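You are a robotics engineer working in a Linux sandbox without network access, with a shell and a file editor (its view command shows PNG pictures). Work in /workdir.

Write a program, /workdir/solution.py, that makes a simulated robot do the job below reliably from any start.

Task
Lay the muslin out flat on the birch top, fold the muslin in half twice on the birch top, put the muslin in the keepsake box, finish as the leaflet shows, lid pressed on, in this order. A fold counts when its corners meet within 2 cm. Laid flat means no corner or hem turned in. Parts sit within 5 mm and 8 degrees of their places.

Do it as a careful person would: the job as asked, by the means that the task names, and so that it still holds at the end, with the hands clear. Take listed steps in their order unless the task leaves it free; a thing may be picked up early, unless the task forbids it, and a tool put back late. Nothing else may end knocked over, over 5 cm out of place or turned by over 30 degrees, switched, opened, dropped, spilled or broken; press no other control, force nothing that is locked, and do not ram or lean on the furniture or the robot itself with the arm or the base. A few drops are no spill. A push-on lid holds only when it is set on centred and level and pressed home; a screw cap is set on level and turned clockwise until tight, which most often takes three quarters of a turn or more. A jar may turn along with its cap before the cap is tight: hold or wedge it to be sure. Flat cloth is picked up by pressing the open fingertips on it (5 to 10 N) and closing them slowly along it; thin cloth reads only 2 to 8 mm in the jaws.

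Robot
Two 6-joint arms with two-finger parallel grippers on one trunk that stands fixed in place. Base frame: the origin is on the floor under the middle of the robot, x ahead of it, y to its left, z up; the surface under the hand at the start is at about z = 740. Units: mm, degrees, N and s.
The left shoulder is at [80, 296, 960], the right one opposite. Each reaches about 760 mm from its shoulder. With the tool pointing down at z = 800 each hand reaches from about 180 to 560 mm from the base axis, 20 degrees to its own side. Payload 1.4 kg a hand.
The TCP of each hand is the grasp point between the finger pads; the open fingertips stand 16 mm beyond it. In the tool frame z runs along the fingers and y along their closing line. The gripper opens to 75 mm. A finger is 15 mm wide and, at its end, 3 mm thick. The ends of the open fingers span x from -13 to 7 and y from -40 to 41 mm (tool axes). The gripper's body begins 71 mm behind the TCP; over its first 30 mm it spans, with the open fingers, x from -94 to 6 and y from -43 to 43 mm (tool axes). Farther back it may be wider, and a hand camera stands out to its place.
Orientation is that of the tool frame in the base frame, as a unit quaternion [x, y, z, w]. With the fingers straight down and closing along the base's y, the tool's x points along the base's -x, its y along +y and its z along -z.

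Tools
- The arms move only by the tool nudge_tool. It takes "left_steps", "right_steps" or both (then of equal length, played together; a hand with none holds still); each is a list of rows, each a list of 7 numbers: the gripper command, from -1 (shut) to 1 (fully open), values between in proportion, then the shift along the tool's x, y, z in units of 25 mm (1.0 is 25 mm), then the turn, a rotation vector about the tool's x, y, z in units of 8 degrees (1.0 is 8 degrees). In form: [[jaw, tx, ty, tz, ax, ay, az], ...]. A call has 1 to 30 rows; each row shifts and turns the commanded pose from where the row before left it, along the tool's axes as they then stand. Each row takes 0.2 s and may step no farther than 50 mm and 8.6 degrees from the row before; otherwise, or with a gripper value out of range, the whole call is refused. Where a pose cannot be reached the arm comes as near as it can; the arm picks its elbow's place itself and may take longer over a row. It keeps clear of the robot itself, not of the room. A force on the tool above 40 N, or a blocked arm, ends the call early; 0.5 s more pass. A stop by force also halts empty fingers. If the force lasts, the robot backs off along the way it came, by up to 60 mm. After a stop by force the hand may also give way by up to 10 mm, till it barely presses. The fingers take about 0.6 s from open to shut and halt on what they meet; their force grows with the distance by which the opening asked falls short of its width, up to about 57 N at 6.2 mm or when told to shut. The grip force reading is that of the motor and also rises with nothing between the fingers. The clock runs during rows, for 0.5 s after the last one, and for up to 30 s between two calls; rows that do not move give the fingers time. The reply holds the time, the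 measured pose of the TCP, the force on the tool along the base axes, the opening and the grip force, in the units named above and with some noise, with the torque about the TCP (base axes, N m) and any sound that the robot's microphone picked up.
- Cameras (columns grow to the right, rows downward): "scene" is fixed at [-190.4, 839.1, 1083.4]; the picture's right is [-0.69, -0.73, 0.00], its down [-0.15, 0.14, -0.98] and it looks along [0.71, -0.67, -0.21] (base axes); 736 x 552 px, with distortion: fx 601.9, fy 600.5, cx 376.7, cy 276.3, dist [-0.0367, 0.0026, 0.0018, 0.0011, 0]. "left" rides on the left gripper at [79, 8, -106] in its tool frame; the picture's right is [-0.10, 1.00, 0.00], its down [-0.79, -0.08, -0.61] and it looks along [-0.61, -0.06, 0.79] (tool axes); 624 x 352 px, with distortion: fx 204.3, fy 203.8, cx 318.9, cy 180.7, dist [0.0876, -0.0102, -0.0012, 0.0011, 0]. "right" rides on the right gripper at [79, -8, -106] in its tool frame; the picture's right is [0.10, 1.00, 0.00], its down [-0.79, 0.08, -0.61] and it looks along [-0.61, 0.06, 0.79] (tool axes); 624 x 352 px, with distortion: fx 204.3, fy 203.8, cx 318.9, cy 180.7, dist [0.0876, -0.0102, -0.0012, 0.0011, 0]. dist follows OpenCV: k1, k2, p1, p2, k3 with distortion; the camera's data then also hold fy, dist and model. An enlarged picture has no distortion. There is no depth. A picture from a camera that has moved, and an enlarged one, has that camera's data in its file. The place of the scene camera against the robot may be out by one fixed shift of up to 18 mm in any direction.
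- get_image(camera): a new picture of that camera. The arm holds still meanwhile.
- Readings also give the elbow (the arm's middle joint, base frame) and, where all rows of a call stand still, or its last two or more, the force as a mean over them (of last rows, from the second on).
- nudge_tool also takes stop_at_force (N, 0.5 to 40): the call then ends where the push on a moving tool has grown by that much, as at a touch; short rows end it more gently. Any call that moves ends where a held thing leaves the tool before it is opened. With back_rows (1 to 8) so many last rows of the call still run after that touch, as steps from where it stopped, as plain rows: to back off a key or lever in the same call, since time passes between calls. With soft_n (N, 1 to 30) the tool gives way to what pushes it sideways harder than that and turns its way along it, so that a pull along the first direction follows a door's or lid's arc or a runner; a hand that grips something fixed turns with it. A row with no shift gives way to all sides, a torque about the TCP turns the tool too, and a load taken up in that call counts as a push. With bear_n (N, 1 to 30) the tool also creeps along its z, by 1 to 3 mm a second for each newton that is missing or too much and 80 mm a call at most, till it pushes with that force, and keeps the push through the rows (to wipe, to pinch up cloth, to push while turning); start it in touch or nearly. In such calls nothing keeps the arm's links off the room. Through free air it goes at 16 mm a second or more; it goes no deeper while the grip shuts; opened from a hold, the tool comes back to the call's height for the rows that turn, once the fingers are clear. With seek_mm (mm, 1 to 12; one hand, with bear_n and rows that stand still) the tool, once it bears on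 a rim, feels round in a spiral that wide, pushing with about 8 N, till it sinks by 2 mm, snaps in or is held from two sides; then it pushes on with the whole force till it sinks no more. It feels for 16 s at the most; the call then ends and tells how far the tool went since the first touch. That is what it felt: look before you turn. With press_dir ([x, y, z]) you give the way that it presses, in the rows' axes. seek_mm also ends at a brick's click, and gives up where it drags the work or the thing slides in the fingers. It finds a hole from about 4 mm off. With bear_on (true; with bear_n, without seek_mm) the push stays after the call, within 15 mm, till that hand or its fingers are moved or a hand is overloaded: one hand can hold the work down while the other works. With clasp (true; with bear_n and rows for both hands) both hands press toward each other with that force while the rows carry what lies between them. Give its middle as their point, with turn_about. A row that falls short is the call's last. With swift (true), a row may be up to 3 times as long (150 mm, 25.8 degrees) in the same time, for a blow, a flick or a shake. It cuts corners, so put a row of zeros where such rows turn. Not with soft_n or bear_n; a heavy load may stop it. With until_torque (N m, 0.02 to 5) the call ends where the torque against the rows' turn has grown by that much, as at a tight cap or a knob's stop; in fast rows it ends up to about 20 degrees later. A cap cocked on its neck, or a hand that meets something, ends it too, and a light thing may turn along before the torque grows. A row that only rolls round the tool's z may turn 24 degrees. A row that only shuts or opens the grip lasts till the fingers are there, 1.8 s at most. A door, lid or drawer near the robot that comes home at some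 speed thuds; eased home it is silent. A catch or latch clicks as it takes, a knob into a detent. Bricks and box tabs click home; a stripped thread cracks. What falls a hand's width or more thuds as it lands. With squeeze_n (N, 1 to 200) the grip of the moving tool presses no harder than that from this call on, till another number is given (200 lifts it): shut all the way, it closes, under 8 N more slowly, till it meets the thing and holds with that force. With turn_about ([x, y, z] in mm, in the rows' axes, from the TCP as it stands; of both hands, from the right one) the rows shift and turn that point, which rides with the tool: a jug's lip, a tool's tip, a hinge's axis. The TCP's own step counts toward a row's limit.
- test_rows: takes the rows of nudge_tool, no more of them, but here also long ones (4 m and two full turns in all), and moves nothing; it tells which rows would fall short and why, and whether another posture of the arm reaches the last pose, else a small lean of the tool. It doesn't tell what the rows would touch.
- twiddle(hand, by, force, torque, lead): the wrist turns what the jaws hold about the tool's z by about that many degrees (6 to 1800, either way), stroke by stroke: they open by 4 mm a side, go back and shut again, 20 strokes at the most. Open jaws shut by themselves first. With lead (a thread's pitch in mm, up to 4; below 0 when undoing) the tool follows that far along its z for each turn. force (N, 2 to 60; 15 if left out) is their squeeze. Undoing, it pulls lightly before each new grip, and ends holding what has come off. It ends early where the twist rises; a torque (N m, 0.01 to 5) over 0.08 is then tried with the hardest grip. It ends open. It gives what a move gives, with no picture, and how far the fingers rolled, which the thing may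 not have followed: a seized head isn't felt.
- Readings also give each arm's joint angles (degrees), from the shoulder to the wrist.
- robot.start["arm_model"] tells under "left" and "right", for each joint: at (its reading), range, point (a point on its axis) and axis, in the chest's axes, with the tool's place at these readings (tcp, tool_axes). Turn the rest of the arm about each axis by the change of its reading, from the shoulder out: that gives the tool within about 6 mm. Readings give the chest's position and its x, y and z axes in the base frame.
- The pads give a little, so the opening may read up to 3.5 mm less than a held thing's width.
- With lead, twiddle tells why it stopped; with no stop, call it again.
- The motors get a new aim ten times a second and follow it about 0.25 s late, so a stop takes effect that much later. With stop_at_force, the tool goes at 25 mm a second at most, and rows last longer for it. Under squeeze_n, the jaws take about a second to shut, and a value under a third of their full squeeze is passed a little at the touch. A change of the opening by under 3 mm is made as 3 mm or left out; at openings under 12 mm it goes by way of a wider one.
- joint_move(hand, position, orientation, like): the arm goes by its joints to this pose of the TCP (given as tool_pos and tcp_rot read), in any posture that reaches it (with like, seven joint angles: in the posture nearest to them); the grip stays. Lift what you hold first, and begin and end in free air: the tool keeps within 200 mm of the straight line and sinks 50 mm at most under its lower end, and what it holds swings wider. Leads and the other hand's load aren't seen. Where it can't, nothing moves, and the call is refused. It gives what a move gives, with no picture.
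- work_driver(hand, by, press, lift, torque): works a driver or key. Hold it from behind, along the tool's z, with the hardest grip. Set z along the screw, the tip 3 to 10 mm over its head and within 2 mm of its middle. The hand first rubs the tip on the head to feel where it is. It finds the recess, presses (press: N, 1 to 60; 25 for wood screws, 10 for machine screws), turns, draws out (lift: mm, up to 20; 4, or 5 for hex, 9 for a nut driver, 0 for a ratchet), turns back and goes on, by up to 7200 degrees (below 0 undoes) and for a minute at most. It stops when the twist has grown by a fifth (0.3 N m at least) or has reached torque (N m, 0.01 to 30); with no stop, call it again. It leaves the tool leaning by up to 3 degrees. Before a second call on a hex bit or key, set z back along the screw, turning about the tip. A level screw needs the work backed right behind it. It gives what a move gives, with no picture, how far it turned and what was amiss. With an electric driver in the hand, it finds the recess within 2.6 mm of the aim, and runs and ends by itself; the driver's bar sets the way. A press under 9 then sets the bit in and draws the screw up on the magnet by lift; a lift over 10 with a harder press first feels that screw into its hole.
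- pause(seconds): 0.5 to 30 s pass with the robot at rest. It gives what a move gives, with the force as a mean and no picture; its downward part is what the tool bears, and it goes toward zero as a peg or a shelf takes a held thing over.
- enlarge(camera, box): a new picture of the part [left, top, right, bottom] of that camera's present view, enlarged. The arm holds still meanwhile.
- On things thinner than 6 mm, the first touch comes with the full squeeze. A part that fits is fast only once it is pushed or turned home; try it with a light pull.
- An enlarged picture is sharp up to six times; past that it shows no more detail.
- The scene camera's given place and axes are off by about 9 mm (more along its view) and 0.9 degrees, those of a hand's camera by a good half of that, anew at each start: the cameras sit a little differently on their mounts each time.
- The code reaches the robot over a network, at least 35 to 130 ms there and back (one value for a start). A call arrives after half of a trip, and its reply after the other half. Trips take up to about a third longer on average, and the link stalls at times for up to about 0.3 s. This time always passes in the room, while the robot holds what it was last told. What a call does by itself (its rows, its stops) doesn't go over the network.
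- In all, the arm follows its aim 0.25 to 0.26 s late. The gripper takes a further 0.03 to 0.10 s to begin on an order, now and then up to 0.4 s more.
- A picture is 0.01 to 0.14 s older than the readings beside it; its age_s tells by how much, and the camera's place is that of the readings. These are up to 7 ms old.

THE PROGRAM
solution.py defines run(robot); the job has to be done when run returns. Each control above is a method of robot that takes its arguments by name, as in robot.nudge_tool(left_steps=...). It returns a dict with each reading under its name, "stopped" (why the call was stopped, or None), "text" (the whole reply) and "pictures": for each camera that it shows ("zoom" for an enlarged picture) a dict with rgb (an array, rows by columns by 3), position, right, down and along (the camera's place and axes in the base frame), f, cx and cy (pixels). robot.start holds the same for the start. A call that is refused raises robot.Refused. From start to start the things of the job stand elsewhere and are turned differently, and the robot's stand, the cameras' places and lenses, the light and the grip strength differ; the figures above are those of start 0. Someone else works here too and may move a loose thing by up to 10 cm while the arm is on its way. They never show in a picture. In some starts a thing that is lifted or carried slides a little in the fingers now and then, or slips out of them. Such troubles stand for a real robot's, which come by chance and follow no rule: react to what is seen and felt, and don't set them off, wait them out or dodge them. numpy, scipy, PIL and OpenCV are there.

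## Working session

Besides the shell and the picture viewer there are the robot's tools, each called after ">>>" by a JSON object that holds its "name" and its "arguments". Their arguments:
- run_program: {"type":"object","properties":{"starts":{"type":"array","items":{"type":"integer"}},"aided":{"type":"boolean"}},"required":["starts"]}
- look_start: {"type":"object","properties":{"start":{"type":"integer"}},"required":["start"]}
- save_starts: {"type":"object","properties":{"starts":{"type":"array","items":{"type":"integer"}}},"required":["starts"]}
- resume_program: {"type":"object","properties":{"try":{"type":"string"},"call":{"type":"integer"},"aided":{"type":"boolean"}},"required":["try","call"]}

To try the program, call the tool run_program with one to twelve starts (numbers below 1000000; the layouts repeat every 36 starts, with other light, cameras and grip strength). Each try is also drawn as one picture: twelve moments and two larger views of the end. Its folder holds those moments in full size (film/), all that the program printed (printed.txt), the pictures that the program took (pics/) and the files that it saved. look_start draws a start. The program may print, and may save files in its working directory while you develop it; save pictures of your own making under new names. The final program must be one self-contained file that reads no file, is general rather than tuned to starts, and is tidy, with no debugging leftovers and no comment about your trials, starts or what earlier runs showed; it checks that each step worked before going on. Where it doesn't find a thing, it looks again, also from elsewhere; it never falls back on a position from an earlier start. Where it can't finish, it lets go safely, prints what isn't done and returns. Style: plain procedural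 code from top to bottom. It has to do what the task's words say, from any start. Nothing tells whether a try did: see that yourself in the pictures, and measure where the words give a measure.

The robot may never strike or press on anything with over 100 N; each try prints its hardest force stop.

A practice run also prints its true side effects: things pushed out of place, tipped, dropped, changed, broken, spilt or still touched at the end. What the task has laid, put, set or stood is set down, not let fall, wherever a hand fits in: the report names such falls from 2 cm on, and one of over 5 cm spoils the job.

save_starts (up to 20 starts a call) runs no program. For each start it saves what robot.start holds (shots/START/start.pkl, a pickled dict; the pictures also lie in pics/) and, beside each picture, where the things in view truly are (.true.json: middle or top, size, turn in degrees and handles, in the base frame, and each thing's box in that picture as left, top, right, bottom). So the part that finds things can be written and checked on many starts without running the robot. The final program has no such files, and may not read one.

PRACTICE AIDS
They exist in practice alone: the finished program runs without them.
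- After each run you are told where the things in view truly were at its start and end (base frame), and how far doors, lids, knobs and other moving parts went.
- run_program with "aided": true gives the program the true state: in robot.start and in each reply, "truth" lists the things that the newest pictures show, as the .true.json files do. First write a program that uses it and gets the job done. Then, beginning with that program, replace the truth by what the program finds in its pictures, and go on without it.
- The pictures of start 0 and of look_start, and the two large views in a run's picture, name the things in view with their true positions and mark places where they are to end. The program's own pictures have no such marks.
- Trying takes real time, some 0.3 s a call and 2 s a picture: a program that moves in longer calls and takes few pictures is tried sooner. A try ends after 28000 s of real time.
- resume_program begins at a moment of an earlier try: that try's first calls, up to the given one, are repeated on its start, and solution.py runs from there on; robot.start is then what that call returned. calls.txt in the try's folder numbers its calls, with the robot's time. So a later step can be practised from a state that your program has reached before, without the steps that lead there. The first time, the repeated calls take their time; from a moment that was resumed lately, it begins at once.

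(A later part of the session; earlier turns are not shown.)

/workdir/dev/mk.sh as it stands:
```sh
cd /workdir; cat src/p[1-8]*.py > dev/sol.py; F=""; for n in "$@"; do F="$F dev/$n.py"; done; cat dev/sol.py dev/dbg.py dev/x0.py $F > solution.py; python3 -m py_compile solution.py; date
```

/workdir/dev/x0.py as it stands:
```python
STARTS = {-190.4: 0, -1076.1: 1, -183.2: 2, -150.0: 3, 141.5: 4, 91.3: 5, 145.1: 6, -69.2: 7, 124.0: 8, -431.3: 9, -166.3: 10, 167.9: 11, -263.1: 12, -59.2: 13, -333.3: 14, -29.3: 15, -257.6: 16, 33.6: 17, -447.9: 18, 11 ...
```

>>> {"name": "run_program", "arguments": {"starts": [1,2,3,4,7,9,17,24,34,35], "aided": true}}

```text
start 1: the program ran to its end; ended at 66 s after 48 calls; force stops 0; side effects: none; picture: runs/074_start1/film.png
truly, at the start (base frame, mm): muslin middle [498.0, 35.0, 757.0], its own corners [[409.0, 68.0, 747.0], [444.0, -17.0, 741.0], [557.0, -56.0, 743.0], [523.0, 100.0, 742.0]], 26% lying open; birch top top [536.0, -5.0, 740.0], turned -90.0 degrees; keepsake box inside top [375.0, 315.0, 744.0], turned -90.0 degrees; little tray middle [573.0, -213.0, 756.0], turned -110.0 degrees; tooth tin middle [591.0, -372.0, 758.0], turned -119.0 degrees; toy brick middle [407.0, -381.0, 758.0], turned 104.0 degrees; keepsake lid middle [345.0, -224.0, 769.0], turned -7.0 degrees; keepsake box middle [375.0, 315.0, 775.0], turned -90.0 degrees; lid board middle [435.0, -260.0, 743.0], turned -91.0 degrees
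truly, at the end (base frame, mm): muslin middle [498.0, 35.0, 757.0], its own corners [[409.0, 68.0, 747.0], [444.0, -17.0, 741.0], [557.0, -56.0, 743.0], [523.0, 100.0, 742.0]], 26% lying open; birch top top [536.0, -5.0, 740.0], turned -90.0 degrees; keepsake box inside top [375.0, 315.0, 744.0], turned -90.0 degrees; little tray middle [573.0, -213.0, 756.0], turned -110.0 degrees; tooth tin middle [591.0, -372.0, 758.0], turned -119.0 degrees; toy brick middle [407.0, -381.0, 758.0], turned 104.0 degrees; keepsake lid middle [345.0, -224.0, 769.0], turned -7.0 degrees; lid board middle [435.0, -260.0, 743.0], turned -91.0 degrees; keepsake box middle [375.0, 315.0, 775.0], turned -90.0 degrees; leaflet middle [749.0, -275.0, 873.0], turned -90.0 degrees
EXC TypeError: tuple indices must be integers or slices, not numpy.bool

start 2: the program ran to its end; ended at 59 s after 44 calls; force stops 0; side effects: none; picture: runs/074_start2/film.png
truly, at the start (base frame, mm): muslin middle [455.0, 46.0, 760.0], its own corners [[371.0, 82.0, 749.0], [409.0, -1.0, 741.0], [529.0, 8.0, 742.0], [467.0, 124.0, 741.0]], 22% lying open; birch top top [536.0, -5.0, 740.0], turned -90.0 degrees; keepsake box inside top [375.0, 315.0, 744.0], turned -90.0 degrees; little tray middle [561.0, -171.0, 756.0], turned -114.0 degrees; tooth tin middle [568.0, -422.0, 756.0], turned 80.0 degrees; toy brick middle [460.0, -394.0, 758.0], turned -90.0 degrees; keepsake lid middle [348.0, -226.0, 769.0], turned 95.0 degrees; keepsake box middle [375.0, 315.0, 775.0], turned -90.0 degrees; lid board middle [440.0, -275.0, 743.0], turned -90.0 degrees
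truly, at the end (base frame, mm): muslin middle [455.0, 46.0, 760.0], its own corners [[371.0, 82.0, 749.0], [409.0, -1.0, 741.0], [529.0, 8.0, 742.0], [467.0, 124.0, 741.0]], 22% lying open; birch top top [536.0, -5.0, 740.0], turned -90.0 degrees; keepsake box inside top [375.0, 315.0, 744.0], turned -90.0 degrees; little tray middle [561.0, -171.0, 756.0], turned -114.0 degrees; tooth tin middle [568.0, -422.0, 756.0], turned 80.0 degrees; toy brick middle [460.0, -394.0, 758.0], turned -90.0 degrees; keepsake lid middle [348.0, -226.0, 769.0], turned 95.0 degrees; lid board middle [440.0, -275.0, 743.0], turned -90.0 degrees; keepsake box middle [375.0, 315.0, 775.0], turned -90.0 degrees; leaflet middle [747.0, -266.0, 873.0], turned -89.0 degrees; room light switch middle [300.0, -483.0, 1150.0], slid to -0.0 (shut 0.0, open 4.0)
truly, parts that move: room light switch slides from 0 (shut) to 4 (open) mm: -0 at the start, -0 to -0 on the way, -0 at the end
EXC TypeError: tuple indices must be integers or slices, not numpy.bool

start 3: the program ran to its end; ended at 61 s after 44 calls; force stops 0; side effects: none; picture: runs/074_start3/film.png
truly, at the start (base frame, mm): muslin middle [482.0, 32.0, 761.0], its own corners [[398.0, 53.0, 746.0], [441.0, -11.0, 741.0], [567.0, 3.0, 741.0], [490.0, 116.0, 741.0]], 23% lying open; birch top top [536.0, -5.0, 740.0], turned -90.0 degrees; keepsake box inside top [375.0, 315.0, 744.0], turned -90.0 degrees; little tray middle [563.0, -213.0, 756.0], turned -88.0 degrees; tooth tin middle [542.0, -375.0, 758.0], turned -169.0 degrees; toy brick middle [612.0, -378.0, 755.0], turned 0.0 degrees; keepsake lid middle [381.0, -191.0, 769.0], turned -14.0 degrees; room light switch middle [300.0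, -483.0, 1150.0], slid to -0.0 (shut 0.0, open 4.0); keepsake box middle [375.0, 315.0, 775.0], turned -90.0 degrees; lid board middle [438.0, -248.0, 743.0], turned -88.0 degrees
truly, at the end (base frame, mm): muslin middle [482.0, 32.0, 761.0], its own corners [[398.0, 53.0, 746.0], [441.0, -11.0, 741.0], [567.0, 3.0, 741.0], [490.0, 116.0, 741.0]], 23% lying open; birch top top [536.0, -5.0, 740.0], turned -90.0 degrees; keepsake box inside top [375.0, 315.0, 744.0], turned -90.0 degrees; little tray middle [563.0, -213.0, 756.0], turned -88.0 degrees; tooth tin middle [542.0, -375.0, 758.0], turned -169.0 degrees; toy brick middle [612.0, -378.0, 755.0], turned 0.0 degrees; keepsake lid middle [381.0, -191.0, 769.0], turned -14.0 degrees; lid board middle [438.0, -248.0, 743.0], turned -88.0 degrees; keepsake box middle [375.0, 315.0, 775.0], turned -90.0 degrees; leaflet middle [736.0, -283.0, 873.0], turned -92.0 degrees
truly, parts that move: room light switch slides from 0 (shut) to 4 (open) mm: -0 at the start, -0 to -0 on the way, -0 at the end
EXC TypeError: tuple indices must be integers or slices, not numpy.bool

start 4: the program ran to its end; ended at 62 s after 44 calls; force stops 0; side effects: none; picture: runs/074_start4/film.png
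truly, at the start (base frame, mm): muslin middle [514.0, 34.0, 763.0], its own corners [[431.0, 76.0, 760.0], [471.0, -1.0, 741.0], [568.0, -50.0, 742.0], [497.0, 100.0, 740.0]], 21% lying open; birch top top [536.0, -5.0, 740.0], turned -90.0 degrees; keepsake box inside top [375.0, 315.0, 744.0], turned -90.0 degrees; little tray middle [588.0, -254.0, 756.0], turned -96.0 degrees; tooth tin middle [528.0, -412.0, 758.0], turned -38.0 degrees; toy brick middle [424.0, -370.0, 758.0], turned 82.0 degrees; keepsake lid middle [405.0, -198.0, 769.0], turned 16.0 degrees; keepsake box middle [375.0, 315.0, 775.0], turned -90.0 degrees; lid board middle [460.0, -272.0, 743.0], turned -96.0 degrees
truly, at the end (base frame, mm): muslin middle [514.0, 34.0, 763.0], its own corners [[431.0, 76.0, 760.0], [471.0, -1.0, 741.0], [568.0, -50.0, 742.0], [497.0, 100.0, 740.0]], 21% lying open; birch top top [536.0, -5.0, 740.0], turned -90.0 degrees; keepsake box inside top [375.0, 315.0, 744.0], turned -90.0 degrees; little tray middle [588.0, -254.0, 756.0], turned -96.0 degrees; tooth tin middle [528.0, -412.0, 758.0], turned -38.0 degrees; toy brick middle [424.0, -370.0, 758.0], turned 82.0 degrees; keepsake lid middle [405.0, -198.0, 769.0], turned 16.0 degrees; lid board middle [460.0, -272.0, 743.0], turned -96.0 degrees; keepsake box middle [375.0, 315.0, 775.0], turned -90.0 degrees; leaflet middle [749.0, -275.0, 873.0], turned -90.0 degrees; room light switch middle [300.0, -483.0, 1150.0], slid to -0.0 (shut 0.0, open 4.0)
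truly, parts that move: room light switch slides from 0 (shut) to 4 (open) mm: -0 at the start, -0 to -0 on the way, -0 at the end
EXC TypeError: tuple indices must be integers or slices, not numpy.bool

start 7: the program ran to its end; ended at 66 s after 48 calls; force stops 0; side effects: none; picture: runs/074_start7/film.png
truly, at the start (base frame, mm): muslin middle [476.0, -52.0, 760.0], its own corners [[388.0, -30.0, 741.0], [432.0, -102.0, 741.0], [533.0, -80.0, 741.0], [506.0, 37.0, 740.0]], 22% lying open; birch top top [536.0, -105.0, 740.0], turned -90.0 degrees; keepsake box inside top [375.0, 215.0, 744.0], turned -90.0 degrees; little tray middle [584.0, -333.0, 756.0], turned -93.0 degrees; tooth tin middle [572.0, -475.0, 758.0], turned -93.0 degrees; toy brick middle [423.0, -502.0, 756.0], turned 139.0 degrees; keepsake lid middle [383.0, -271.0, 769.0], turned 11.0 degrees; keepsake box middle [375.0, 215.0, 775.0], turned -90.0 degrees; lid board middle [456.0, -358.0, 743.0], turned -93.0 degrees
truly, at the end (base frame, mm): muslin middle [476.0, -52.0, 760.0], its own corners [[388.0, -30.0, 741.0], [432.0, -102.0, 741.0], [533.0, -80.0, 741.0], [506.0, 37.0, 740.0]], 22% lying open; birch top top [536.0, -105.0, 740.0], turned -90.0 degrees; keepsake box inside top [375.0, 215.0, 744.0], turned -90.0 degrees; little tray middle [584.0, -333.0, 756.0], turned -93.0 degrees; tooth tin middle [572.0, -475.0, 758.0], turned -93.0 degrees; toy brick middle [423.0, -502.0, 756.0], turned 139.0 degrees; keepsake lid middle [383.0, -271.0, 769.0], turned 11.0 degrees; lid board middle [456.0, -358.0, 743.0], turned -93.0 degrees; keepsake box middle [375.0, 215.0, 775.0], turned -90.0 degrees; leaflet middle [749.0, -375.0, 873.0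], turned -90.0 degrees
EXC TypeError: tuple indices must be integers or slices, not numpy.bool

start 9: the program ran to its end; ended at 64 s after 48 calls; force stops 0; side effects: none; picture: runs/074_start9/film.png
truly, at the start (base frame, mm): muslin middle [491.0, 53.0, 760.0], its own corners [[400.0, 66.0, 744.0], [431.0, 9.0, 741.0], [547.0, -12.0, 741.0], [534.0, 155.0, 741.0]], 24% lying open; birch top top [536.0, -5.0, 740.0], turned -90.0 degrees; keepsake box inside top [375.0, 315.0, 744.0], turned -90.0 degrees; little tray middle [575.0, -263.0, 756.0], turned -92.0 degrees; tooth tin middle [566.0, -405.0, 758.0], turned -92.0 degrees; toy brick middle [374.0, -385.0, 758.0], turned -169.0 degrees; keepsake lid middle [392.0, -177.0, 768.0], turned -7.0 degrees; keepsake box middle [375.0, 315.0, 775.0], turned -90.0 degrees; lid board middle [448.0, -290.0, 743.0], turned -92.0 degrees
truly, at the end (base frame, mm): muslin middle [491.0, 53.0, 760.0], its own corners [[400.0, 66.0, 744.0], [431.0, 9.0, 741.0], [547.0, -12.0, 741.0], [534.0, 155.0, 741.0]], 24% lying open; keepsake box inside top [375.0, 315.0, 744.0], turned -90.0 degrees; little tray middle [575.0, -263.0, 756.0], turned -92.0 degrees; tooth tin middle [566.0, -405.0, 758.0], turned -92.0 degrees; toy brick middle [374.0, -385.0, 758.0], turned -169.0 degrees; keepsake lid middle [392.0, -177.0, 768.0], turned -7.0 degrees; lid board middle [448.0, -290.0, 743.0], turned -92.0 degrees; keepsake box middle [375.0, 315.0, 775.0], turned -90.0 degrees; leaflet middle [741.0, -228.0, 873.0], turned -92.0 degrees
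truly, parts that move: room light switch slides from 0 (shut) to 4 (open) mm: -0 at the start, -0 to -0 on the way, -0 at the end
EXC TypeError: tuple indices must be integers or slices, not numpy.bool

start 17: the program ran to its end; ended at 59 s after 44 calls; force stops 0; side effects: none; picture: runs/074_start17/film.png
truly, at the start (base frame, mm): muslin middle [408.0, 51.0, 759.0], its own corners [[330.0, 84.0, 741.0], [356.0, 11.0, 741.0], [471.0, 33.0, 741.0], [458.0, 151.0, 741.0]], 23% lying open; birch top top [486.0, -5.0, 740.0], turned -90.0 degrees; keepsake box inside top [325.0, 315.0, 744.0], turned -90.0 degrees; little tray middle [510.0, -227.0, 756.0], turned -88.0 degrees; tooth tin middle [531.0, -374.0, 758.0], turned -132.0 degrees; toy brick middle [408.0, -381.0, 758.0], turned -88.0 degrees; keepsake lid middle [311.0, -178.0, 769.0], turned -174.0 degrees; keepsake box middle [325.0, 315.0, 775.0], turned -90.0 degrees; lid board middle [385.0, -262.0, 743.0], turned -88.0 degrees; pink baby t-shirt middle [691.0, 88.0, 770.0], its own corners (two of the hem, then the upper outer ends) [[631.0, 52.0, 742.0], [672.0, 73.0, 741.0], [767.0, 38.0, 744.0], [648.0, 179.0, 741.0]], the middle of its top edge [766.0, 132.0, 749.0], 24% lying open; leaflet middle [690.0, -258.0, 873.0], turned -89.0 degrees
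truly, at the end (base frame, mm): muslin middle [408.0, 51.0, 759.0], its own corners [[330.0, 84.0, 741.0], [356.0, 11.0, 741.0], [471.0, 33.0, 741.0], [458.0, 151.0, 741.0]], 23% lying open; birch top top [486.0, -5.0, 740.0], turned -90.0 degrees; keepsake box inside top [325.0, 315.0, 744.0], turned -90.0 degrees; little tray middle [510.0, -227.0, 756.0], turned -88.0 degrees; tooth tin middle [531.0, -374.0, 758.0], turned -132.0 degrees; toy brick middle [408.0, -381.0, 758.0], turned -88.0 degrees; keepsake lid middle [311.0, -178.0, 769.0], turned -174.0 degrees; lid board middle [385.0, -262.0, 743.0], turned -88.0 degrees; keepsake box middle [325.0, 315.0, 775.0], turned -90.0 degrees; leaflet middle [690.0, -258.0, 873.0], turned -89.0 degrees; room light switch middle [250.0, -483.0, 1150.0], slid to -0.0 (shut 0.0, open 4.0)
truly, parts that move: room light switch slides from 0 (shut) to 4 (open) mm: -0 at the start, -0 to -0 on the way, -0 at the end
EXC TypeError: tuple indices must be integers or slices, not numpy.bool

start 24: the program ran to its end; ended at 61 s after 44 calls; force stops 0; side effects: none; picture: runs/074_start24/film.png
truly, at the start (base frame, mm): muslin middle [409.0, -50.0, 759.0], its own corners [[326.0, 11.0, 745.0], [357.0, -77.0, 742.0], [435.0, -159.0, 741.0], [426.0, 24.0, 740.0]], 24% lying open; keepsake box inside top [375.0, 215.0, 744.0], turned -90.0 degrees; little tray middle [568.0, -363.0, 756.0], turned -98.0 degrees; tooth tin middle [547.0, -517.0, 758.0], turned -102.0 degrees; toy brick middle [487.0, -509.0, 758.0], turned 159.0 degrees; keepsake lid middle [394.0, -347.0, 769.0], turned -98.0 degrees; room light switch middle [300.0, -583.0, 1150.0], slid to -0.0 (shut 0.0, open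 4.0); keepsake box middle [375.0, 215.0, 775.0], turned -90.0 degrees; lid board middle [438.0, -378.0, 743.0], turned -98.0 degrees
truly, at the end (base frame, mm): muslin middle [409.0, -50.0, 759.0], its own corners [[326.0, 11.0, 745.0], [357.0, -77.0, 742.0], [435.0, -159.0, 741.0], [426.0, 24.0, 740.0]], 24% lying open; birch top top [536.0, -105.0, 740.0], turned -90.0 degrees; keepsake box inside top [375.0, 215.0, 744.0], turned -90.0 degrees; little tray middle [568.0, -363.0, 756.0], turned -98.0 degrees; tooth tin middle [547.0, -517.0, 758.0], turned -102.0 degrees; toy brick middle [487.0, -509.0, 758.0], turned 159.0 degrees; keepsake lid middle [394.0, -347.0, 769.0], turned -98.0 degrees; lid board middle [438.0, -378.0, 743.0], turned -98.0 degrees; keepsake box middle [375.0, 215.0, 775.0], turned -90.0 degrees; leaflet middle [731.0, -363.0, 873.0], turned -90.0 degrees; room light switch middle [300.0, -583.0, 1150.0], slid to -0.0 (shut 0.0, open 4.0)
truly, parts that move: room light switch slides from 0 (shut) to 4 (open) mm: -0 at the start, -0 to -0 on the way, -0 at the end
EXC TypeError: tuple indices must be integers or slices, not numpy.bool

start 34: the program ran to its end; ended at 61 s after 44 calls; force stops 0; side effects: none; picture: runs/074_start34/film.png
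truly, at the start (base frame, mm): muslin middle [390.0, 26.0, 761.0], its own corners [[302.0, 54.0, 744.0], [347.0, -12.0, 741.0], [471.0, -22.0, 742.0], [399.0, 136.0, 741.0]], 24% lying open; birch top top [436.0, -5.0, 740.0], turned -90.0 degrees; keepsake box inside top [275.0, 315.0, 744.0], turned -90.0 degrees; little tray middle [492.0, -262.0, 756.0], turned -91.0 degrees; tooth tin middle [492.0, -417.0, 758.0], turned -119.0 degrees; toy brick middle [387.0, -440.0, 756.0], turned -176.0 degrees; keepsake lid middle [321.0, -204.0, 769.0], turned 84.0 degrees; room light switch middle [200.0, -483.0, 1150.0], slid to -0.0 (shut 0.0, open 4.0); lid board middle [366.0, -292.0, 743.0], turned -91.0 degrees; keepsake box middle [275.0, 315.0, 775.0], turned -90.0 degrees; leaflet middle [649.0, -275.0, 873.0], turned -90.0 degrees; pink baby t-shirt middle [641.0, 88.0, 770.0], its own corners (two of the hem, then the upper outer ends) [[581.0, 52.0, 742.0], [622.0, 73.0, 741.0], [717.0, 38.0, 744.0], [598.0, 179.0, 741.0]], the middle of its top edge [716.0, 132.0, 749.0], 24% lying open
truly, at the end (base frame, mm): muslin middle [390.0, 26.0, 761.0], its own corners [[302.0, 54.0, 744.0], [347.0, -12.0, 741.0], [471.0, -22.0, 742.0], [399.0, 136.0, 741.0]], 24% lying open; birch top top [436.0, -5.0, 740.0], turned -90.0 degrees; keepsake box inside top [275.0, 315.0, 744.0], turned -90.0 degrees; little tray middle [492.0, -262.0, 756.0], turned -91.0 degrees; tooth tin middle [492.0, -417.0, 758.0], turned -119.0 degrees; toy brick middle [387.0, -440.0, 756.0], turned -176.0 degrees; keepsake lid middle [321.0, -204.0, 769.0], turned 84.0 degrees; lid board middle [366.0, -292.0, 743.0], turned -91.0 degrees; keepsake box middle [275.0, 315.0,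 775.0], turned -90.0 degrees; leaflet middle [649.0, -275.0, 873.0], turned -90.0 degrees; room light switch middle [200.0, -483.0, 1150.0], slid to -0.0 (shut 0.0, open 4.0); leaflet middle [649.0, 470.0, 873.0], turned -90.0 degrees
truly, parts that move: room light switch slides from 0 (shut) to 4 (open) mm: -0 at the start, -0 to -0 on the way, -0 at the end
EXC TypeError: tuple indices must be integers or slices, not numpy.bool

start 35: the program ran to its end; ended at 65 s after 48 calls; force stops 0; side effects: none; picture: runs/074_start35/film.png
truly, at the start (base frame, mm): muslin middle [454.0, 30.0, 763.0], its own corners [[376.0, 71.0, 746.0], [406.0, -23.0, 741.0], [516.0, -47.0, 756.0], [452.0, 115.0, 752.0]], 20% lying open; birch top top [536.0, -5.0, 740.0], turned -90.0 degrees; keepsake box inside top [375.0, 315.0, 744.0], turned -90.0 degrees; little tray middle [566.0, -232.0, 756.0], turned -89.0 degrees; tooth tin middle [583.0, -402.0, 758.0], turned -150.0 degrees; toy brick middle [373.0, -413.0, 756.0], turned 175.0 degrees; keepsake lid middle [392.0, -242.0, 769.0], turned -89.0 degrees; room light switch middle [300.0, -483.0, 1150.0], slid to -0.0 (shut 0.0, open 4.0); keepsake box middle [375.0, 315.0, 775.0], turned -90.0 degrees; lid board middle [441.0, -266.0, 743.0], turned -89.0 degrees
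truly, at the end (base frame, mm): muslin middle [454.0, 30.0, 763.0], its own corners [[376.0, 71.0, 746.0], [406.0, -23.0, 741.0], [516.0, -47.0, 756.0], [452.0, 115.0, 752.0]], 20% lying open; keepsake box inside top [375.0, 315.0, 744.0], turned -90.0 degrees; little tray middle [566.0, -232.0, 756.0], turned -89.0 degrees; tooth tin middle [583.0, -402.0, 758.0], turned -150.0 degrees; toy brick middle [373.0, -413.0, 756.0], turned 175.0 degrees; keepsake lid middle [392.0, -242.0, 769.0], turned -89.0 degrees; lid board middle [441.0, -266.0, 743.0], turned -89.0 degrees; keepsake box middle [375.0, 315.0, 775.0], turned -90.0 degrees; room light switch middle [300.0, -483.0, 1150.0], slid to -0.0 (shut 0.0, open 4.0); leaflet middle [749.0, -282.0, 873.0], turned -89.0 degrees
truly, parts that move: room light switch slides from 0 (shut) to 4 (open) mm: -0 at the start, -0 to -0 on the way, -0 at the end
EXC TypeError: tuple indices must be integers or slices, not numpy.bool
```

```bash
cd /workdir; sed -i 's/hand = HANDS\[(THINGS\[name\]\[0\]\[1\] < STATE\[.middle.\]\[1\] + 50) != (attempt % 3 == 2)\]/hand = HANDS[bool(THINGS[name][0][1] < STATE['"'middle'"'][1] + 50) != (attempt % 3 == 2)]/' src/p4_parts.py; grep -n 'HANDS\[' src/*.py; grep -n "shirt" src/*.py; cat runs/074_start1/out.txt | head -20; bash dev/mk.sh x1 c5 c6 e50
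```

```text
src/p3_cloth.py:315:    hand = HANDS[int(point[1] < lane()[1])]
src/p3_cloth.py:316:    park(HANDS[hand == 'left'])
src/p3_cloth.py:339:        park(HANDS[held[0] == 'left'], jaw=75)
src/p3_cloth.py:347:    hand, pin = key[1], HANDS[key[1] == 'left']
src/p3_cloth.py:435:    right, left = (.55 * found[-1, hand][0] + .45 * found[1, hand][0] for hand in HANDS[::-1])
src/p4_parts.py:264:        hand = HANDS[bool(THINGS[name][0][1] < STATE['middle'][1] + 50) != (attempt % 3 == 2)]
src/p3_cloth.py:63:            STATE['shirt'] = grid[cv2.erode(np.uint8(pink), np.ones((2, 2), np.uint8)) > 0]
src/p3_cloth.py:140:    return pose if fits and np.all(distance(STATE['shirt'], spot) > 45) else None
[36 t52]   recognise tray True 0.87 ([168, 150], [168, 150], 0.47) err [-2.3 -5.1 -3.3] yaw 0.3 tilt 0/0
[40 t56]   recognise tin True 0.83 ([62, 60], [64, 63], 0.22) err [-2.9 -5.9 -2.5] yaw -1.0 tilt 2/0
[44 t61]   recognise brick False 0.63 ([22, 0], [27, 0], -0.1) 
[48 t66]   recognise brick True 0.99 ([39, 33], [69, 55], -0.26) err [-1.1 -4.3 -3.1] yaw -0.7 tilt 2/0
[48 t66] Traceback (most recent call last):
  File "solution.py", line 1578, in run
    try: main(Proxy(robot))
         ~~~~^^^^^^^^^^^^^^
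  File "solution.py", line 1630, in main
    def main(robot): _run(robot)
                     ~~~~^^^^^^^
  File "solution.py", line 1522, in run
    clear_lane()
    ~~~~~~~~~~^^
  File "solution.py", line 1599, in g
    r = f(*a, **k); (after or (lambda r, *a, **k: say(' ', name, '->', r if isinstance(r, (bool, type(None))) else '.', [x for x in a if isinstance(x, (str, tuple, bool, int, float, np.floating)) and np.isscalar(x)])))(r, *a, **k); return r
  File "solution.py", line 1468, in clear_lane
    bring('lid', np.array([x, y, TABLE + 5]))
    ~~~~~^^^^^^^^^^^^^^^^^^^^^^^^^^^^^^^^^^^^
  File "solution.py", line 1312, in bring
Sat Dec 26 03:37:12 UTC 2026
```

>>> {"name": "run_program", "arguments": {"starts": [1,2,3,4,7,9,17,24,34,35], "aided": true}}

```text
start 1: the program ran to its end; ended at 1586 s after 1189 calls; force stops 1, the hardest at 40 N; side effects: none; picture: runs/075_start1/film.png
truly, at the start (base frame, mm): muslin middle [498.0, 35.0, 757.0], its own corners [[409.0, 68.0, 747.0], [444.0, -17.0, 741.0], [557.0, -56.0, 743.0], [523.0, 100.0, 742.0]], 26% lying open; birch top top [536.0, -5.0, 740.0], turned -90.0 degrees; keepsake box inside top [375.0, 315.0, 744.0], turned -90.0 degrees; little tray middle [573.0, -213.0, 756.0], turned -110.0 degrees; tooth tin middle [591.0, -372.0, 758.0], turned -119.0 degrees; toy brick middle [407.0, -381.0, 758.0], turned 104.0 degrees; keepsake lid middle [345.0, -224.0, 769.0], turned -7.0 degrees; keepsake box middle [375.0, 315.0, 775.0], turned -90.0 degrees; lid board middle [435.0, -260.0, 743.0], turned -91.0 degrees
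truly, at the end (base frame, mm): muslin middle [413.0, 78.0, 748.0], its own corners [[544.0, 32.0, 744.0], [504.0, 165.0, 743.0], [304.0, 177.0, 741.0], [318.0, 25.0, 748.0]], 57% lying open; birch top top [536.0, -5.0, 740.0], turned -90.0 degrees; little tray middle [573.0, -213.0, 756.0], turned -110.0 degrees; tooth tin middle [591.0, -372.0, 758.0], turned -119.0 degrees; toy brick middle [407.0, -381.0, 758.0], turned 104.0 degrees; keepsake lid middle [313.0, -235.0, 769.0], turned 1.0 degrees; keepsake box middle [380.0, 426.0, 775.0], turned -90.0 degrees; lid board middle [435.0, -260.0, 743.0], turned -91.0 degrees
truly, parts that move: pink kit box left back ear turns from 90 (shut) to 0 (open) degrees: 0 at the start, 0 to 0 on the way, 0 at the end; pink kit box left lid wing turns from 90 (shut) to 0 (open) degrees: 0 at the start, 0 to 0 on the way, 0 at the end; pink kit box left side turns from 90 (shut) to 0 (open) degrees: -0 at the start, -0 to -0 on the way, -0 at the end; pink kit box left front ear turns from 90 (shut) to 0 (open) degrees: -0 at the start, -0 to -0 on the way, -0 at the end; pink kit box front wall turns from 90 (shut) to 0 (open) degrees: -0 at the start, -0 to -0 on the way, -0 at the end; pink kit box wall top turns from 90 (shut) to 0 (open) degrees: -0 at the start, -0 to -0 on the way, -0 at the end; pink kit box inner wall turns from 90 (shut) to 0 (open) degrees: -0 at the start, -0 to -0 on the way, -0 at the end; pink kit box back wall turns from 90 (shut) to 0 (open) degrees: -0 at the start, -0 to -0 on the way, -0 at the end
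Stopped, because the muslin does not lie flat. Not in place: muslin, tray, tin, brick, lid.

start 2: the program ran to its end; ended at 734 s after 591 calls; force stops 0; side effects: none; picture: runs/075_start2/film.png
truly, at the start (base frame, mm): muslin middle [455.0, 46.0, 760.0], its own corners [[371.0, 82.0, 749.0], [409.0, -1.0, 741.0], [529.0, 8.0, 742.0], [467.0, 124.0, 741.0]], 22% lying open; birch top top [536.0, -5.0, 740.0], turned -90.0 degrees; keepsake box inside top [375.0, 315.0, 744.0], turned -90.0 degrees; little tray middle [561.0, -171.0, 756.0], turned -114.0 degrees; tooth tin middle [568.0, -422.0, 756.0], turned 80.0 degrees; toy brick middle [460.0, -394.0, 758.0], turned -90.0 degrees; keepsake lid middle [348.0, -226.0, 769.0], turned 95.0 degrees; keepsake box middle [375.0, 315.0, 775.0], turned -90.0 degrees; lid board middle [440.0, -275.0, 743.0], turned -90.0 degrees
truly, at the end (base frame, mm): muslin middle [380.0, 112.0, 746.0], its own corners [[441.0, 195.0, 741.0], [423.0, 187.0, 742.0], [487.0, 60.0, 743.0], [435.0, 176.0, 741.0]], 33% lying open; birch top top [536.0, -5.0, 740.0], turned -90.0 degrees; keepsake box inside top [376.0, 431.0, 744.0], turned -90.0 degrees; little tray middle [561.0, -171.0, 756.0], turned -114.0 degrees; tooth tin middle [568.0, -422.0, 756.0], turned 81.0 degrees; toy brick middle [460.0, -394.0, 758.0], turned -90.0 degrees; keepsake lid middle [313.0, -242.0, 768.0], turned 90.0 degrees; keepsake box middle [376.0, 431.0, 775.0], turned -90.0 degrees; lid board middle [440.0, -275.0, 743.0], turned -90.0 degrees
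Stopped, because the muslin could not be folded and put in the box. Not in place: muslin, tray, tin, brick, lid.

start 3: the program ran to its end; ended at 641 s after 505 calls; force stops 0; side effects: none; picture: runs/075_start3/film.png
truly, at the start (base frame, mm): muslin middle [482.0, 32.0, 761.0], its own corners [[398.0, 53.0, 746.0], [441.0, -11.0, 741.0], [567.0, 3.0, 741.0], [490.0, 116.0, 741.0]], 23% lying open; birch top top [536.0, -5.0, 740.0], turned -90.0 degrees; keepsake box inside top [375.0, 315.0, 744.0], turned -90.0 degrees; little tray middle [563.0, -213.0, 756.0], turned -88.0 degrees; tooth tin middle [542.0, -375.0, 758.0], turned -169.0 degrees; toy brick middle [612.0, -378.0, 755.0], turned 0.0 degrees; keepsake lid middle [381.0, -191.0, 769.0], turned -14.0 degrees; room light switch middle [300.0, -483.0, 1150.0], slid to -0.0 (shut 0.0, open 4.0); keepsake box middle [375.0, 315.0, 775.0], turned -90.0 degrees; lid board middle [438.0, -248.0, 743.0], turned -88.0 degrees
truly, at the end (base frame, mm): muslin middle [371.0, 126.0, 747.0], its own corners [[479.0, 105.0, 743.0], [406.0, 217.0, 751.0], [439.0, 185.0, 746.0], [391.0, 202.0, 741.0]], 33% lying open; birch top top [536.0, -5.0, 740.0], turned -90.0 degrees; keepsake box inside top [376.0, 440.0, 744.0], turned -90.0 degrees; little tray middle [563.0, -213.0, 756.0], turned -88.0 degrees; tooth tin middle [542.0, -375.0, 758.0], turned -169.0 degrees; toy brick middle [612.0, -378.0, 755.0], turned 0.0 degrees; keepsake lid middle [311.0, -242.0, 769.0], turned 0.0 degrees; lid board middle [438.0, -248.0, 743.0], turned -88.0 degrees; keepsake box middle [376.0, 440.0, 775.0], turned -90.0 degrees
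truly, parts that move: room light switch slides from 0 (shut) to 4 (open) mm: -0 at the start, -0 to -0 on the way, -0 at the end; pink kit box left lid wing turns from 90 (shut) to 0 (open) degrees: 0 at the start, 0 to 0 on the way, 0 at the end; pink kit box lid turns from 90 (shut) to 0 (open) degrees: -0 at the start, -0 to -0 on the way, -0 at the end; pink kit box lid flap turns from 90 (shut) to 0 (open) degrees: 0 at the start, 0 to 0 on the way, 0 at the end
Stopped, because the muslin could not be folded and put in the box. Not in place: muslin, tray, tin, brick, lid.

start 4: the program ran to its end; ended at 1384 s after 1054 calls; force stops 0; side effects: none; picture: runs/075_start4/film.png
truly, at the start (base frame, mm): muslin middle [514.0, 34.0, 763.0], its own corners [[431.0, 76.0, 760.0], [471.0, -1.0, 741.0], [568.0, -50.0, 742.0], [497.0, 100.0, 740.0]], 21% lying open; birch top top [536.0, -5.0, 740.0], turned -90.0 degrees; keepsake box inside top [375.0, 315.0, 744.0], turned -90.0 degrees; little tray middle [588.0, -254.0, 756.0], turned -96.0 degrees; tooth tin middle [528.0, -412.0, 758.0], turned -38.0 degrees; toy brick middle [424.0, -370.0, 758.0], turned 82.0 degrees; keepsake lid middle [405.0, -198.0, 769.0], turned 16.0 degrees; keepsake box middle [375.0, 315.0, 775.0], turned -90.0 degrees; lid board middle [460.0, -272.0, 743.0], turned -96.0 degrees
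truly, at the end (base frame, mm): muslin middle [378.0, 115.0, 746.0], its own corners [[433.0, 187.0, 751.0], [428.0, 188.0, 741.0], [479.0, 73.0, 747.0], [423.0, 202.0, 741.0]], 31% lying open; birch top top [536.0, -5.0, 740.0], turned -90.0 degrees; keepsake box inside top [378.0, 425.0, 744.0], turned -90.0 degrees; little tray middle [588.0, -254.0, 756.0], turned -96.0 degrees; tooth tin middle [528.0, -412.0, 758.0], turned -38.0 degrees; toy brick middle [424.0, -370.0, 758.0], turned 82.0 degrees; keepsake lid middle [311.0, -226.0, 769.0], turned 0.0 degrees; room light switch middle [300.0, -483.0, 1150.0], slid to -0.0 (shut 0.0, open 4.0); keepsake box middle [378.0, 425.0, 775.0], turned -90.0 degrees; lid board middle [460.0, -272.0, 743.0], turned -96.0 degrees
truly, parts that move: room light switch slides from 0 (shut) to 4 (open) mm: -0 at the start, -0 to -0 on the way, -0 at the end
Stopped, because the muslin could not be folded and put in the box. Not in place: muslin, tray, tin, brick, lid.

start 7: the program ran to its end; ended at 1151 s after 884 calls; force stops 0; side effects: none; picture: runs/075_start7/film.png
truly, at the start (base frame, mm): muslin middle [476.0, -52.0, 760.0], its own corners [[388.0, -30.0, 741.0], [432.0, -102.0, 741.0], [533.0, -80.0, 741.0], [506.0, 37.0, 740.0]], 22% lying open; birch top top [536.0, -105.0, 740.0], turned -90.0 degrees; keepsake box inside top [375.0, 215.0, 744.0], turned -90.0 degrees; little tray middle [584.0, -333.0, 756.0], turned -93.0 degrees; tooth tin middle [572.0, -475.0, 758.0], turned -93.0 degrees; toy brick middle [423.0, -502.0, 756.0], turned 139.0 degrees; keepsake lid middle [383.0, -271.0, 769.0], turned 11.0 degrees; keepsake box middle [375.0, 215.0, 775.0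], turned -90.0 degrees; lid board middle [456.0, -358.0, 743.0], turned -93.0 degrees
truly, at the end (base frame, mm): muslin middle [416.0, 20.0, 742.0], its own corners [[304.0, 134.0, 743.0], [521.0, 100.0, 741.0], [549.0, -107.0, 747.0], [290.0, -100.0, 741.0]], 87% lying open; birch top top [536.0, -105.0, 740.0], turned -90.0 degrees; keepsake box inside top [378.0, 320.0, 744.0], turned -91.0 degrees; little tray middle [584.0, -333.0, 756.0], turned -93.0 degrees; tooth tin middle [572.0, -475.0, 758.0], turned -93.0 degrees; toy brick middle [423.0, -502.0, 756.0], turned 139.0 degrees; keepsake lid middle [312.0, -343.0, 769.0], turned 0.0 degrees; keepsake box middle [378.0, 320.0, 775.0], turned -91.0 degrees; lid board middle [456.0, -358.0, 743.0], turned -93.0 degrees
Stopped, because the muslin does not lie flat. Not in place: muslin, tray, tin, brick, lid.

start 9: the program ran to its end; ended at 1400 s after 1095 calls; force stops 0; side effects: none; picture: runs/075_start9/film.png
truly, at the start (base frame, mm): muslin middle [491.0, 53.0, 760.0], its own corners [[400.0, 66.0, 744.0], [431.0, 9.0, 741.0], [547.0, -12.0, 741.0], [534.0, 155.0, 741.0]], 24% lying open; birch top top [536.0, -5.0, 740.0], turned -90.0 degrees; keepsake box inside top [375.0, 315.0, 744.0], turned -90.0 degrees; little tray middle [575.0, -263.0, 756.0], turned -92.0 degrees; tooth tin middle [566.0, -405.0, 758.0], turned -92.0 degrees; toy brick middle [374.0, -385.0, 758.0], turned -169.0 degrees; keepsake lid middle [392.0, -177.0, 768.0], turned -7.0 degrees; keepsake box middle [375.0, 315.0, 775.0], turned -90.0 degrees; lid board middle [448.0, -290.0, 743.0], turned -92.0 degrees
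truly, at the end (base frame, mm): muslin middle [372.0, 113.0, 747.0], its own corners [[417.0, 195.0, 741.0], [425.0, 180.0, 741.0], [429.0, 175.0, 758.0], [454.0, 86.0, 757.0]], 30% lying open; birch top top [536.0, -5.0, 740.0], turned -90.0 degrees; keepsake box inside top [377.0, 432.0, 744.0], turned -90.0 degrees; little tray middle [575.0, -263.0, 756.0], turned -92.0 degrees; tooth tin middle [566.0, -405.0, 758.0], turned -92.0 degrees; toy brick middle [374.0, -385.0, 758.0], turned -169.0 degrees; keepsake lid middle [310.0, -238.0, 768.0], turned 0.0 degrees; keepsake box middle [377.0, 432.0, 775.0], turned -90.0 degrees; lid board middle [448.0, -290.0, 743.0], turned -92.0 degrees
truly, parts that move: room light switch slides from 0 (shut) to 4 (open) mm: -0 at the start, -0 to -0 on the way, -0 at the end
Stopped, because the muslin could not be folded and put in the box. Not in place: muslin, tray, tin, brick, lid.

start 17: the program ran to its end; ended at 1295 s after 1011 calls; force stops 1, the hardest at 40 N; side effects: none; picture: runs/075_start17/film.png
truly, at the start (base frame, mm): muslin middle [408.0, 51.0, 759.0], its own corners [[330.0, 84.0, 741.0], [356.0, 11.0, 741.0], [471.0, 33.0, 741.0], [458.0, 151.0, 741.0]], 23% lying open; birch top top [486.0, -5.0, 740.0], turned -90.0 degrees; keepsake box inside top [325.0, 315.0, 744.0], turned -90.0 degrees; little tray middle [510.0, -227.0, 756.0], turned -88.0 degrees; tooth tin middle [531.0, -374.0, 758.0], turned -132.0 degrees; toy brick middle [408.0, -381.0, 758.0], turned -88.0 degrees; keepsake lid middle [311.0, -178.0, 769.0], turned -174.0 degrees; keepsake box middle [325.0, 315.0, 775.0], turned -90.0 degrees; lid board middle [385.0, -262.0, 743.0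], turned -88.0 degrees; pink baby t-shirt middle [691.0, 88.0, 770.0], its own corners (two of the hem, then the upper outer ends) [[631.0, 52.0, 742.0], [672.0, 73.0, 741.0], [767.0, 38.0, 744.0], [648.0, 179.0, 741.0]], the middle of its top edge [766.0, 132.0, 749.0], 24% lying open; leaflet middle [690.0, -258.0, 873.0], turned -89.0 degrees
truly, at the end (base frame, mm): muslin middle [356.0, 126.0, 750.0], its own corners [[396.0, 209.0, 741.0], [444.0, 80.0, 741.0], [392.0, 224.0, 746.0], [401.0, 192.0, 744.0]], 30% lying open; birch top top [486.0, -5.0, 740.0], turned -90.0 degrees; keepsake box inside top [321.0, 434.0, 744.0], turned -87.0 degrees; little tray middle [510.0, -227.0, 756.0], turned -88.0 degrees; tooth tin middle [531.0, -374.0, 758.0], turned -132.0 degrees; toy brick middle [408.0, -381.0, 758.0], turned -88.0 degrees; keepsake lid middle [266.0, -233.0, 768.0], turned -180.0 degrees; lid board middle [385.0, -262.0, 743.0], turned -88.0 degrees; keepsake box middle [321.0, 434.0, 775.0], turned -87.0 degrees; leaflet middle [690.0, -258.0, 873.0], turned -89.0 degrees
truly, parts that move: room light switch slides from 0 (shut) to 4 (open) mm: -0 at the start, -0 to -0 on the way, -0 at the end
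Stopped, because the muslin could not be folded and put in the box. Not in place: muslin, tray, tin, brick, lid.

start 24: the program ran to its end; ended at 784 s after 624 calls; force stops 0; side effects: none; picture: runs/075_start24/film.png
truly, at the start (base frame, mm): muslin middle [409.0, -50.0, 759.0], its own corners [[326.0, 11.0, 745.0], [357.0, -77.0, 742.0], [435.0, -159.0, 741.0], [426.0, 24.0, 740.0]], 24% lying open; keepsake box inside top [375.0, 215.0, 744.0], turned -90.0 degrees; little tray middle [568.0, -363.0, 756.0], turned -98.0 degrees; tooth tin middle [547.0, -517.0, 758.0], turned -102.0 degrees; toy brick middle [487.0, -509.0, 758.0], turned 159.0 degrees; keepsake lid middle [394.0, -347.0, 769.0], turned -98.0 degrees; room light switch middle [300.0, -583.0, 1150.0], slid to -0.0 (shut 0.0, open 4.0); keepsake box middle [375.0, 215.0, 775.0], turned -90.0 degrees; lid board middle [438.0, -378.0, 743.0], turned -98.0 degrees
truly, at the end (base frame, mm): muslin middle [394.0, -7.0, 743.0], its own corners [[488.0, 129.0, 741.0], [487.0, -143.0, 741.0], [312.0, -138.0, 742.0], [314.0, 121.0, 747.0]], 74% lying open; birch top top [536.0, -105.0, 740.0], turned -90.0 degrees; keepsake box inside top [375.0, 324.0, 744.0], turned -90.0 degrees; little tray middle [568.0, -363.0, 756.0], turned -98.0 degrees; tooth tin middle [547.0, -517.0, 758.0], turned -102.0 degrees; toy brick middle [487.0, -509.0, 758.0], turned 159.0 degrees; keepsake lid middle [311.0, -341.0, 769.0], turned -90.0 degrees; keepsake box middle [375.0, 324.0, 775.0], turned -90.0 degrees; lid board middle [438.0, -378.0, 743.0], turned -98.0 degrees; room light switch middle [300.0, -583.0, 1150.0], slid to -0.0 (shut 0.0, open 4.0)
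truly, parts that move: room light switch slides from 0 (shut) to 4 (open) mm: -0 at the start, -0 to -0 on the way, -0 at the end
Stopped, because the muslin does not lie flat. Not in place: muslin, tray, tin, brick, lid.

start 34: the program ran to its end; ended at 1152 s after 888 calls; force stops 0; side effects: none; picture: runs/075_start34/film.png
truly, at the start (base frame, mm): muslin middle [390.0, 26.0, 761.0], its own corners [[302.0, 54.0, 744.0], [347.0, -12.0, 741.0], [471.0, -22.0, 742.0], [399.0, 136.0, 741.0]], 24% lying open; birch top top [436.0, -5.0, 740.0], turned -90.0 degrees; keepsake box inside top [275.0, 315.0, 744.0], turned -90.0 degrees; little tray middle [492.0, -262.0, 756.0], turned -91.0 degrees; tooth tin middle [492.0, -417.0, 758.0], turned -119.0 degrees; toy brick middle [387.0, -440.0, 756.0], turned -176.0 degrees; keepsake lid middle [321.0, -204.0, 769.0], turned 84.0 degrees; room light switch middle [200.0, -483.0, 1150.0], slid to -0.0 (shut 0.0, open 4.0); lid board middle [366.0, -292.0, 743.0], turned -91.0 degrees; keepsake box middle [275.0, 315.0, 775.0], turned -90.0 degrees; leaflet middle [649.0, -275.0, 873.0], turned -90.0 degrees; pink baby t-shirt middle [641.0, 88.0, 770.0], its own corners (two of the hem, then the upper outer ends) [[581.0, 52.0, 742.0], [622.0, 73.0, 741.0], [717.0, 38.0, 744.0], [598.0, 179.0, 741.0]], the middle of its top edge [716.0, 132.0, 749.0], 24% lying open
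truly, at the end (base frame, mm): muslin middle [397.0, 105.0, 742.0], its own corners [[516.0, 240.0, 745.0], [506.0, -12.0, 741.0], [265.0, -17.0, 747.0], [269.0, 229.0, 741.0]], 90% lying open; birch top top [436.0, -5.0, 740.0], turned -90.0 degrees; keepsake box inside top [274.0, 423.0, 744.0], turned -90.0 degrees; little tray middle [492.0, -262.0, 756.0], turned -91.0 degrees; tooth tin middle [492.0, -417.0, 758.0], turned -119.0 degrees; toy brick middle [387.0, -440.0, 756.0], turned -176.0 degrees; keepsake lid middle [265.0, -243.0, 769.0], turned 89.0 degrees; keepsake box middle [274.0, 423.0, 775.0], turned -90.0 degrees; lid board middle [366.0, -292.0, 743.0], turned -91.0 degrees; room light switch middle [200.0, -483.0, 1150.0], slid to -0.0 (shut 0.0, open 4.0); leaflet middle [649.0, -275.0, 873.0], turned -90.0 degrees; leaflet middle [649.0, 470.0, 873.0], turned -90.0 degrees
truly, parts that move: room light switch slides from 0 (shut) to 4 (open) mm: -0 at the start, -0 to -0 on the way, -0 at the end
Stopped, because the muslin does not lie flat. Not in place: muslin, tray, tin, brick, lid.

start 35: the program ran to its end; ended at 1317 s after 996 calls; force stops 0; side effects: none; picture: runs/075_start35/film.png
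truly, at the start (base frame, mm): muslin middle [454.0, 30.0, 763.0], its own corners [[376.0, 71.0, 746.0], [406.0, -23.0, 741.0], [516.0, -47.0, 756.0], [452.0, 115.0, 752.0]], 20% lying open; birch top top [536.0, -5.0, 740.0], turned -90.0 degrees; keepsake box inside top [375.0, 315.0, 744.0], turned -90.0 degrees; little tray middle [566.0, -232.0, 756.0], turned -89.0 degrees; tooth tin middle [583.0, -402.0, 758.0], turned -150.0 degrees; toy brick middle [373.0, -413.0, 756.0], turned 175.0 degrees; keepsake lid middle [392.0, -242.0, 769.0], turned -89.0 degrees; room light switch middle [300.0, -483.0, 1150.0], slid to -0.0 (shut 0.0, open 4.0); keepsake box middle [375.0, 315.0, 775.0], turned -90.0 degrees; lid board middle [441.0, -266.0, 743.0], turned -89.0 degrees
truly, at the end (base frame, mm): muslin middle [374.0, 111.0, 747.0], its own corners [[421.0, 198.0, 748.0], [438.0, 35.0, 750.0], [426.0, 193.0, 745.0], [410.0, 176.0, 742.0]], 31% lying open; birch top top [536.0, -5.0, 740.0], turned -90.0 degrees; keepsake box inside top [378.0, 423.0, 744.0], turned -90.0 degrees; little tray middle [566.0, -232.0, 756.0], turned -89.0 degrees; tooth tin middle [583.0, -403.0, 758.0], turned -150.0 degrees; toy brick middle [373.0, -413.0, 756.0], turned 175.0 degrees; keepsake lid middle [310.0, -241.0, 769.0], turned -90.0 degrees; room light switch middle [300.0, -483.0, 1150.0], slid to -0.0 (shut 0.0, open 4.0); keepsake box middle [378.0, 423.0, 775.0], turned -90.0 degrees; lid board middle [441.0, -266.0, 743.0], turned -89.0 degrees
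truly, parts that move: room light switch slides from 0 (shut) to 4 (open) mm: -0 at the start, -0 to -0 on the way, -0 at the end; pink kit box lid flap turns from 90 (shut) to 0 (open) degrees: 0 at the start, 0 to 0 on the way, 0 at the end
Stopped, because the muslin could not be folded and put in the box. Not in place: muslin, tray, tin, brick, lid.
```

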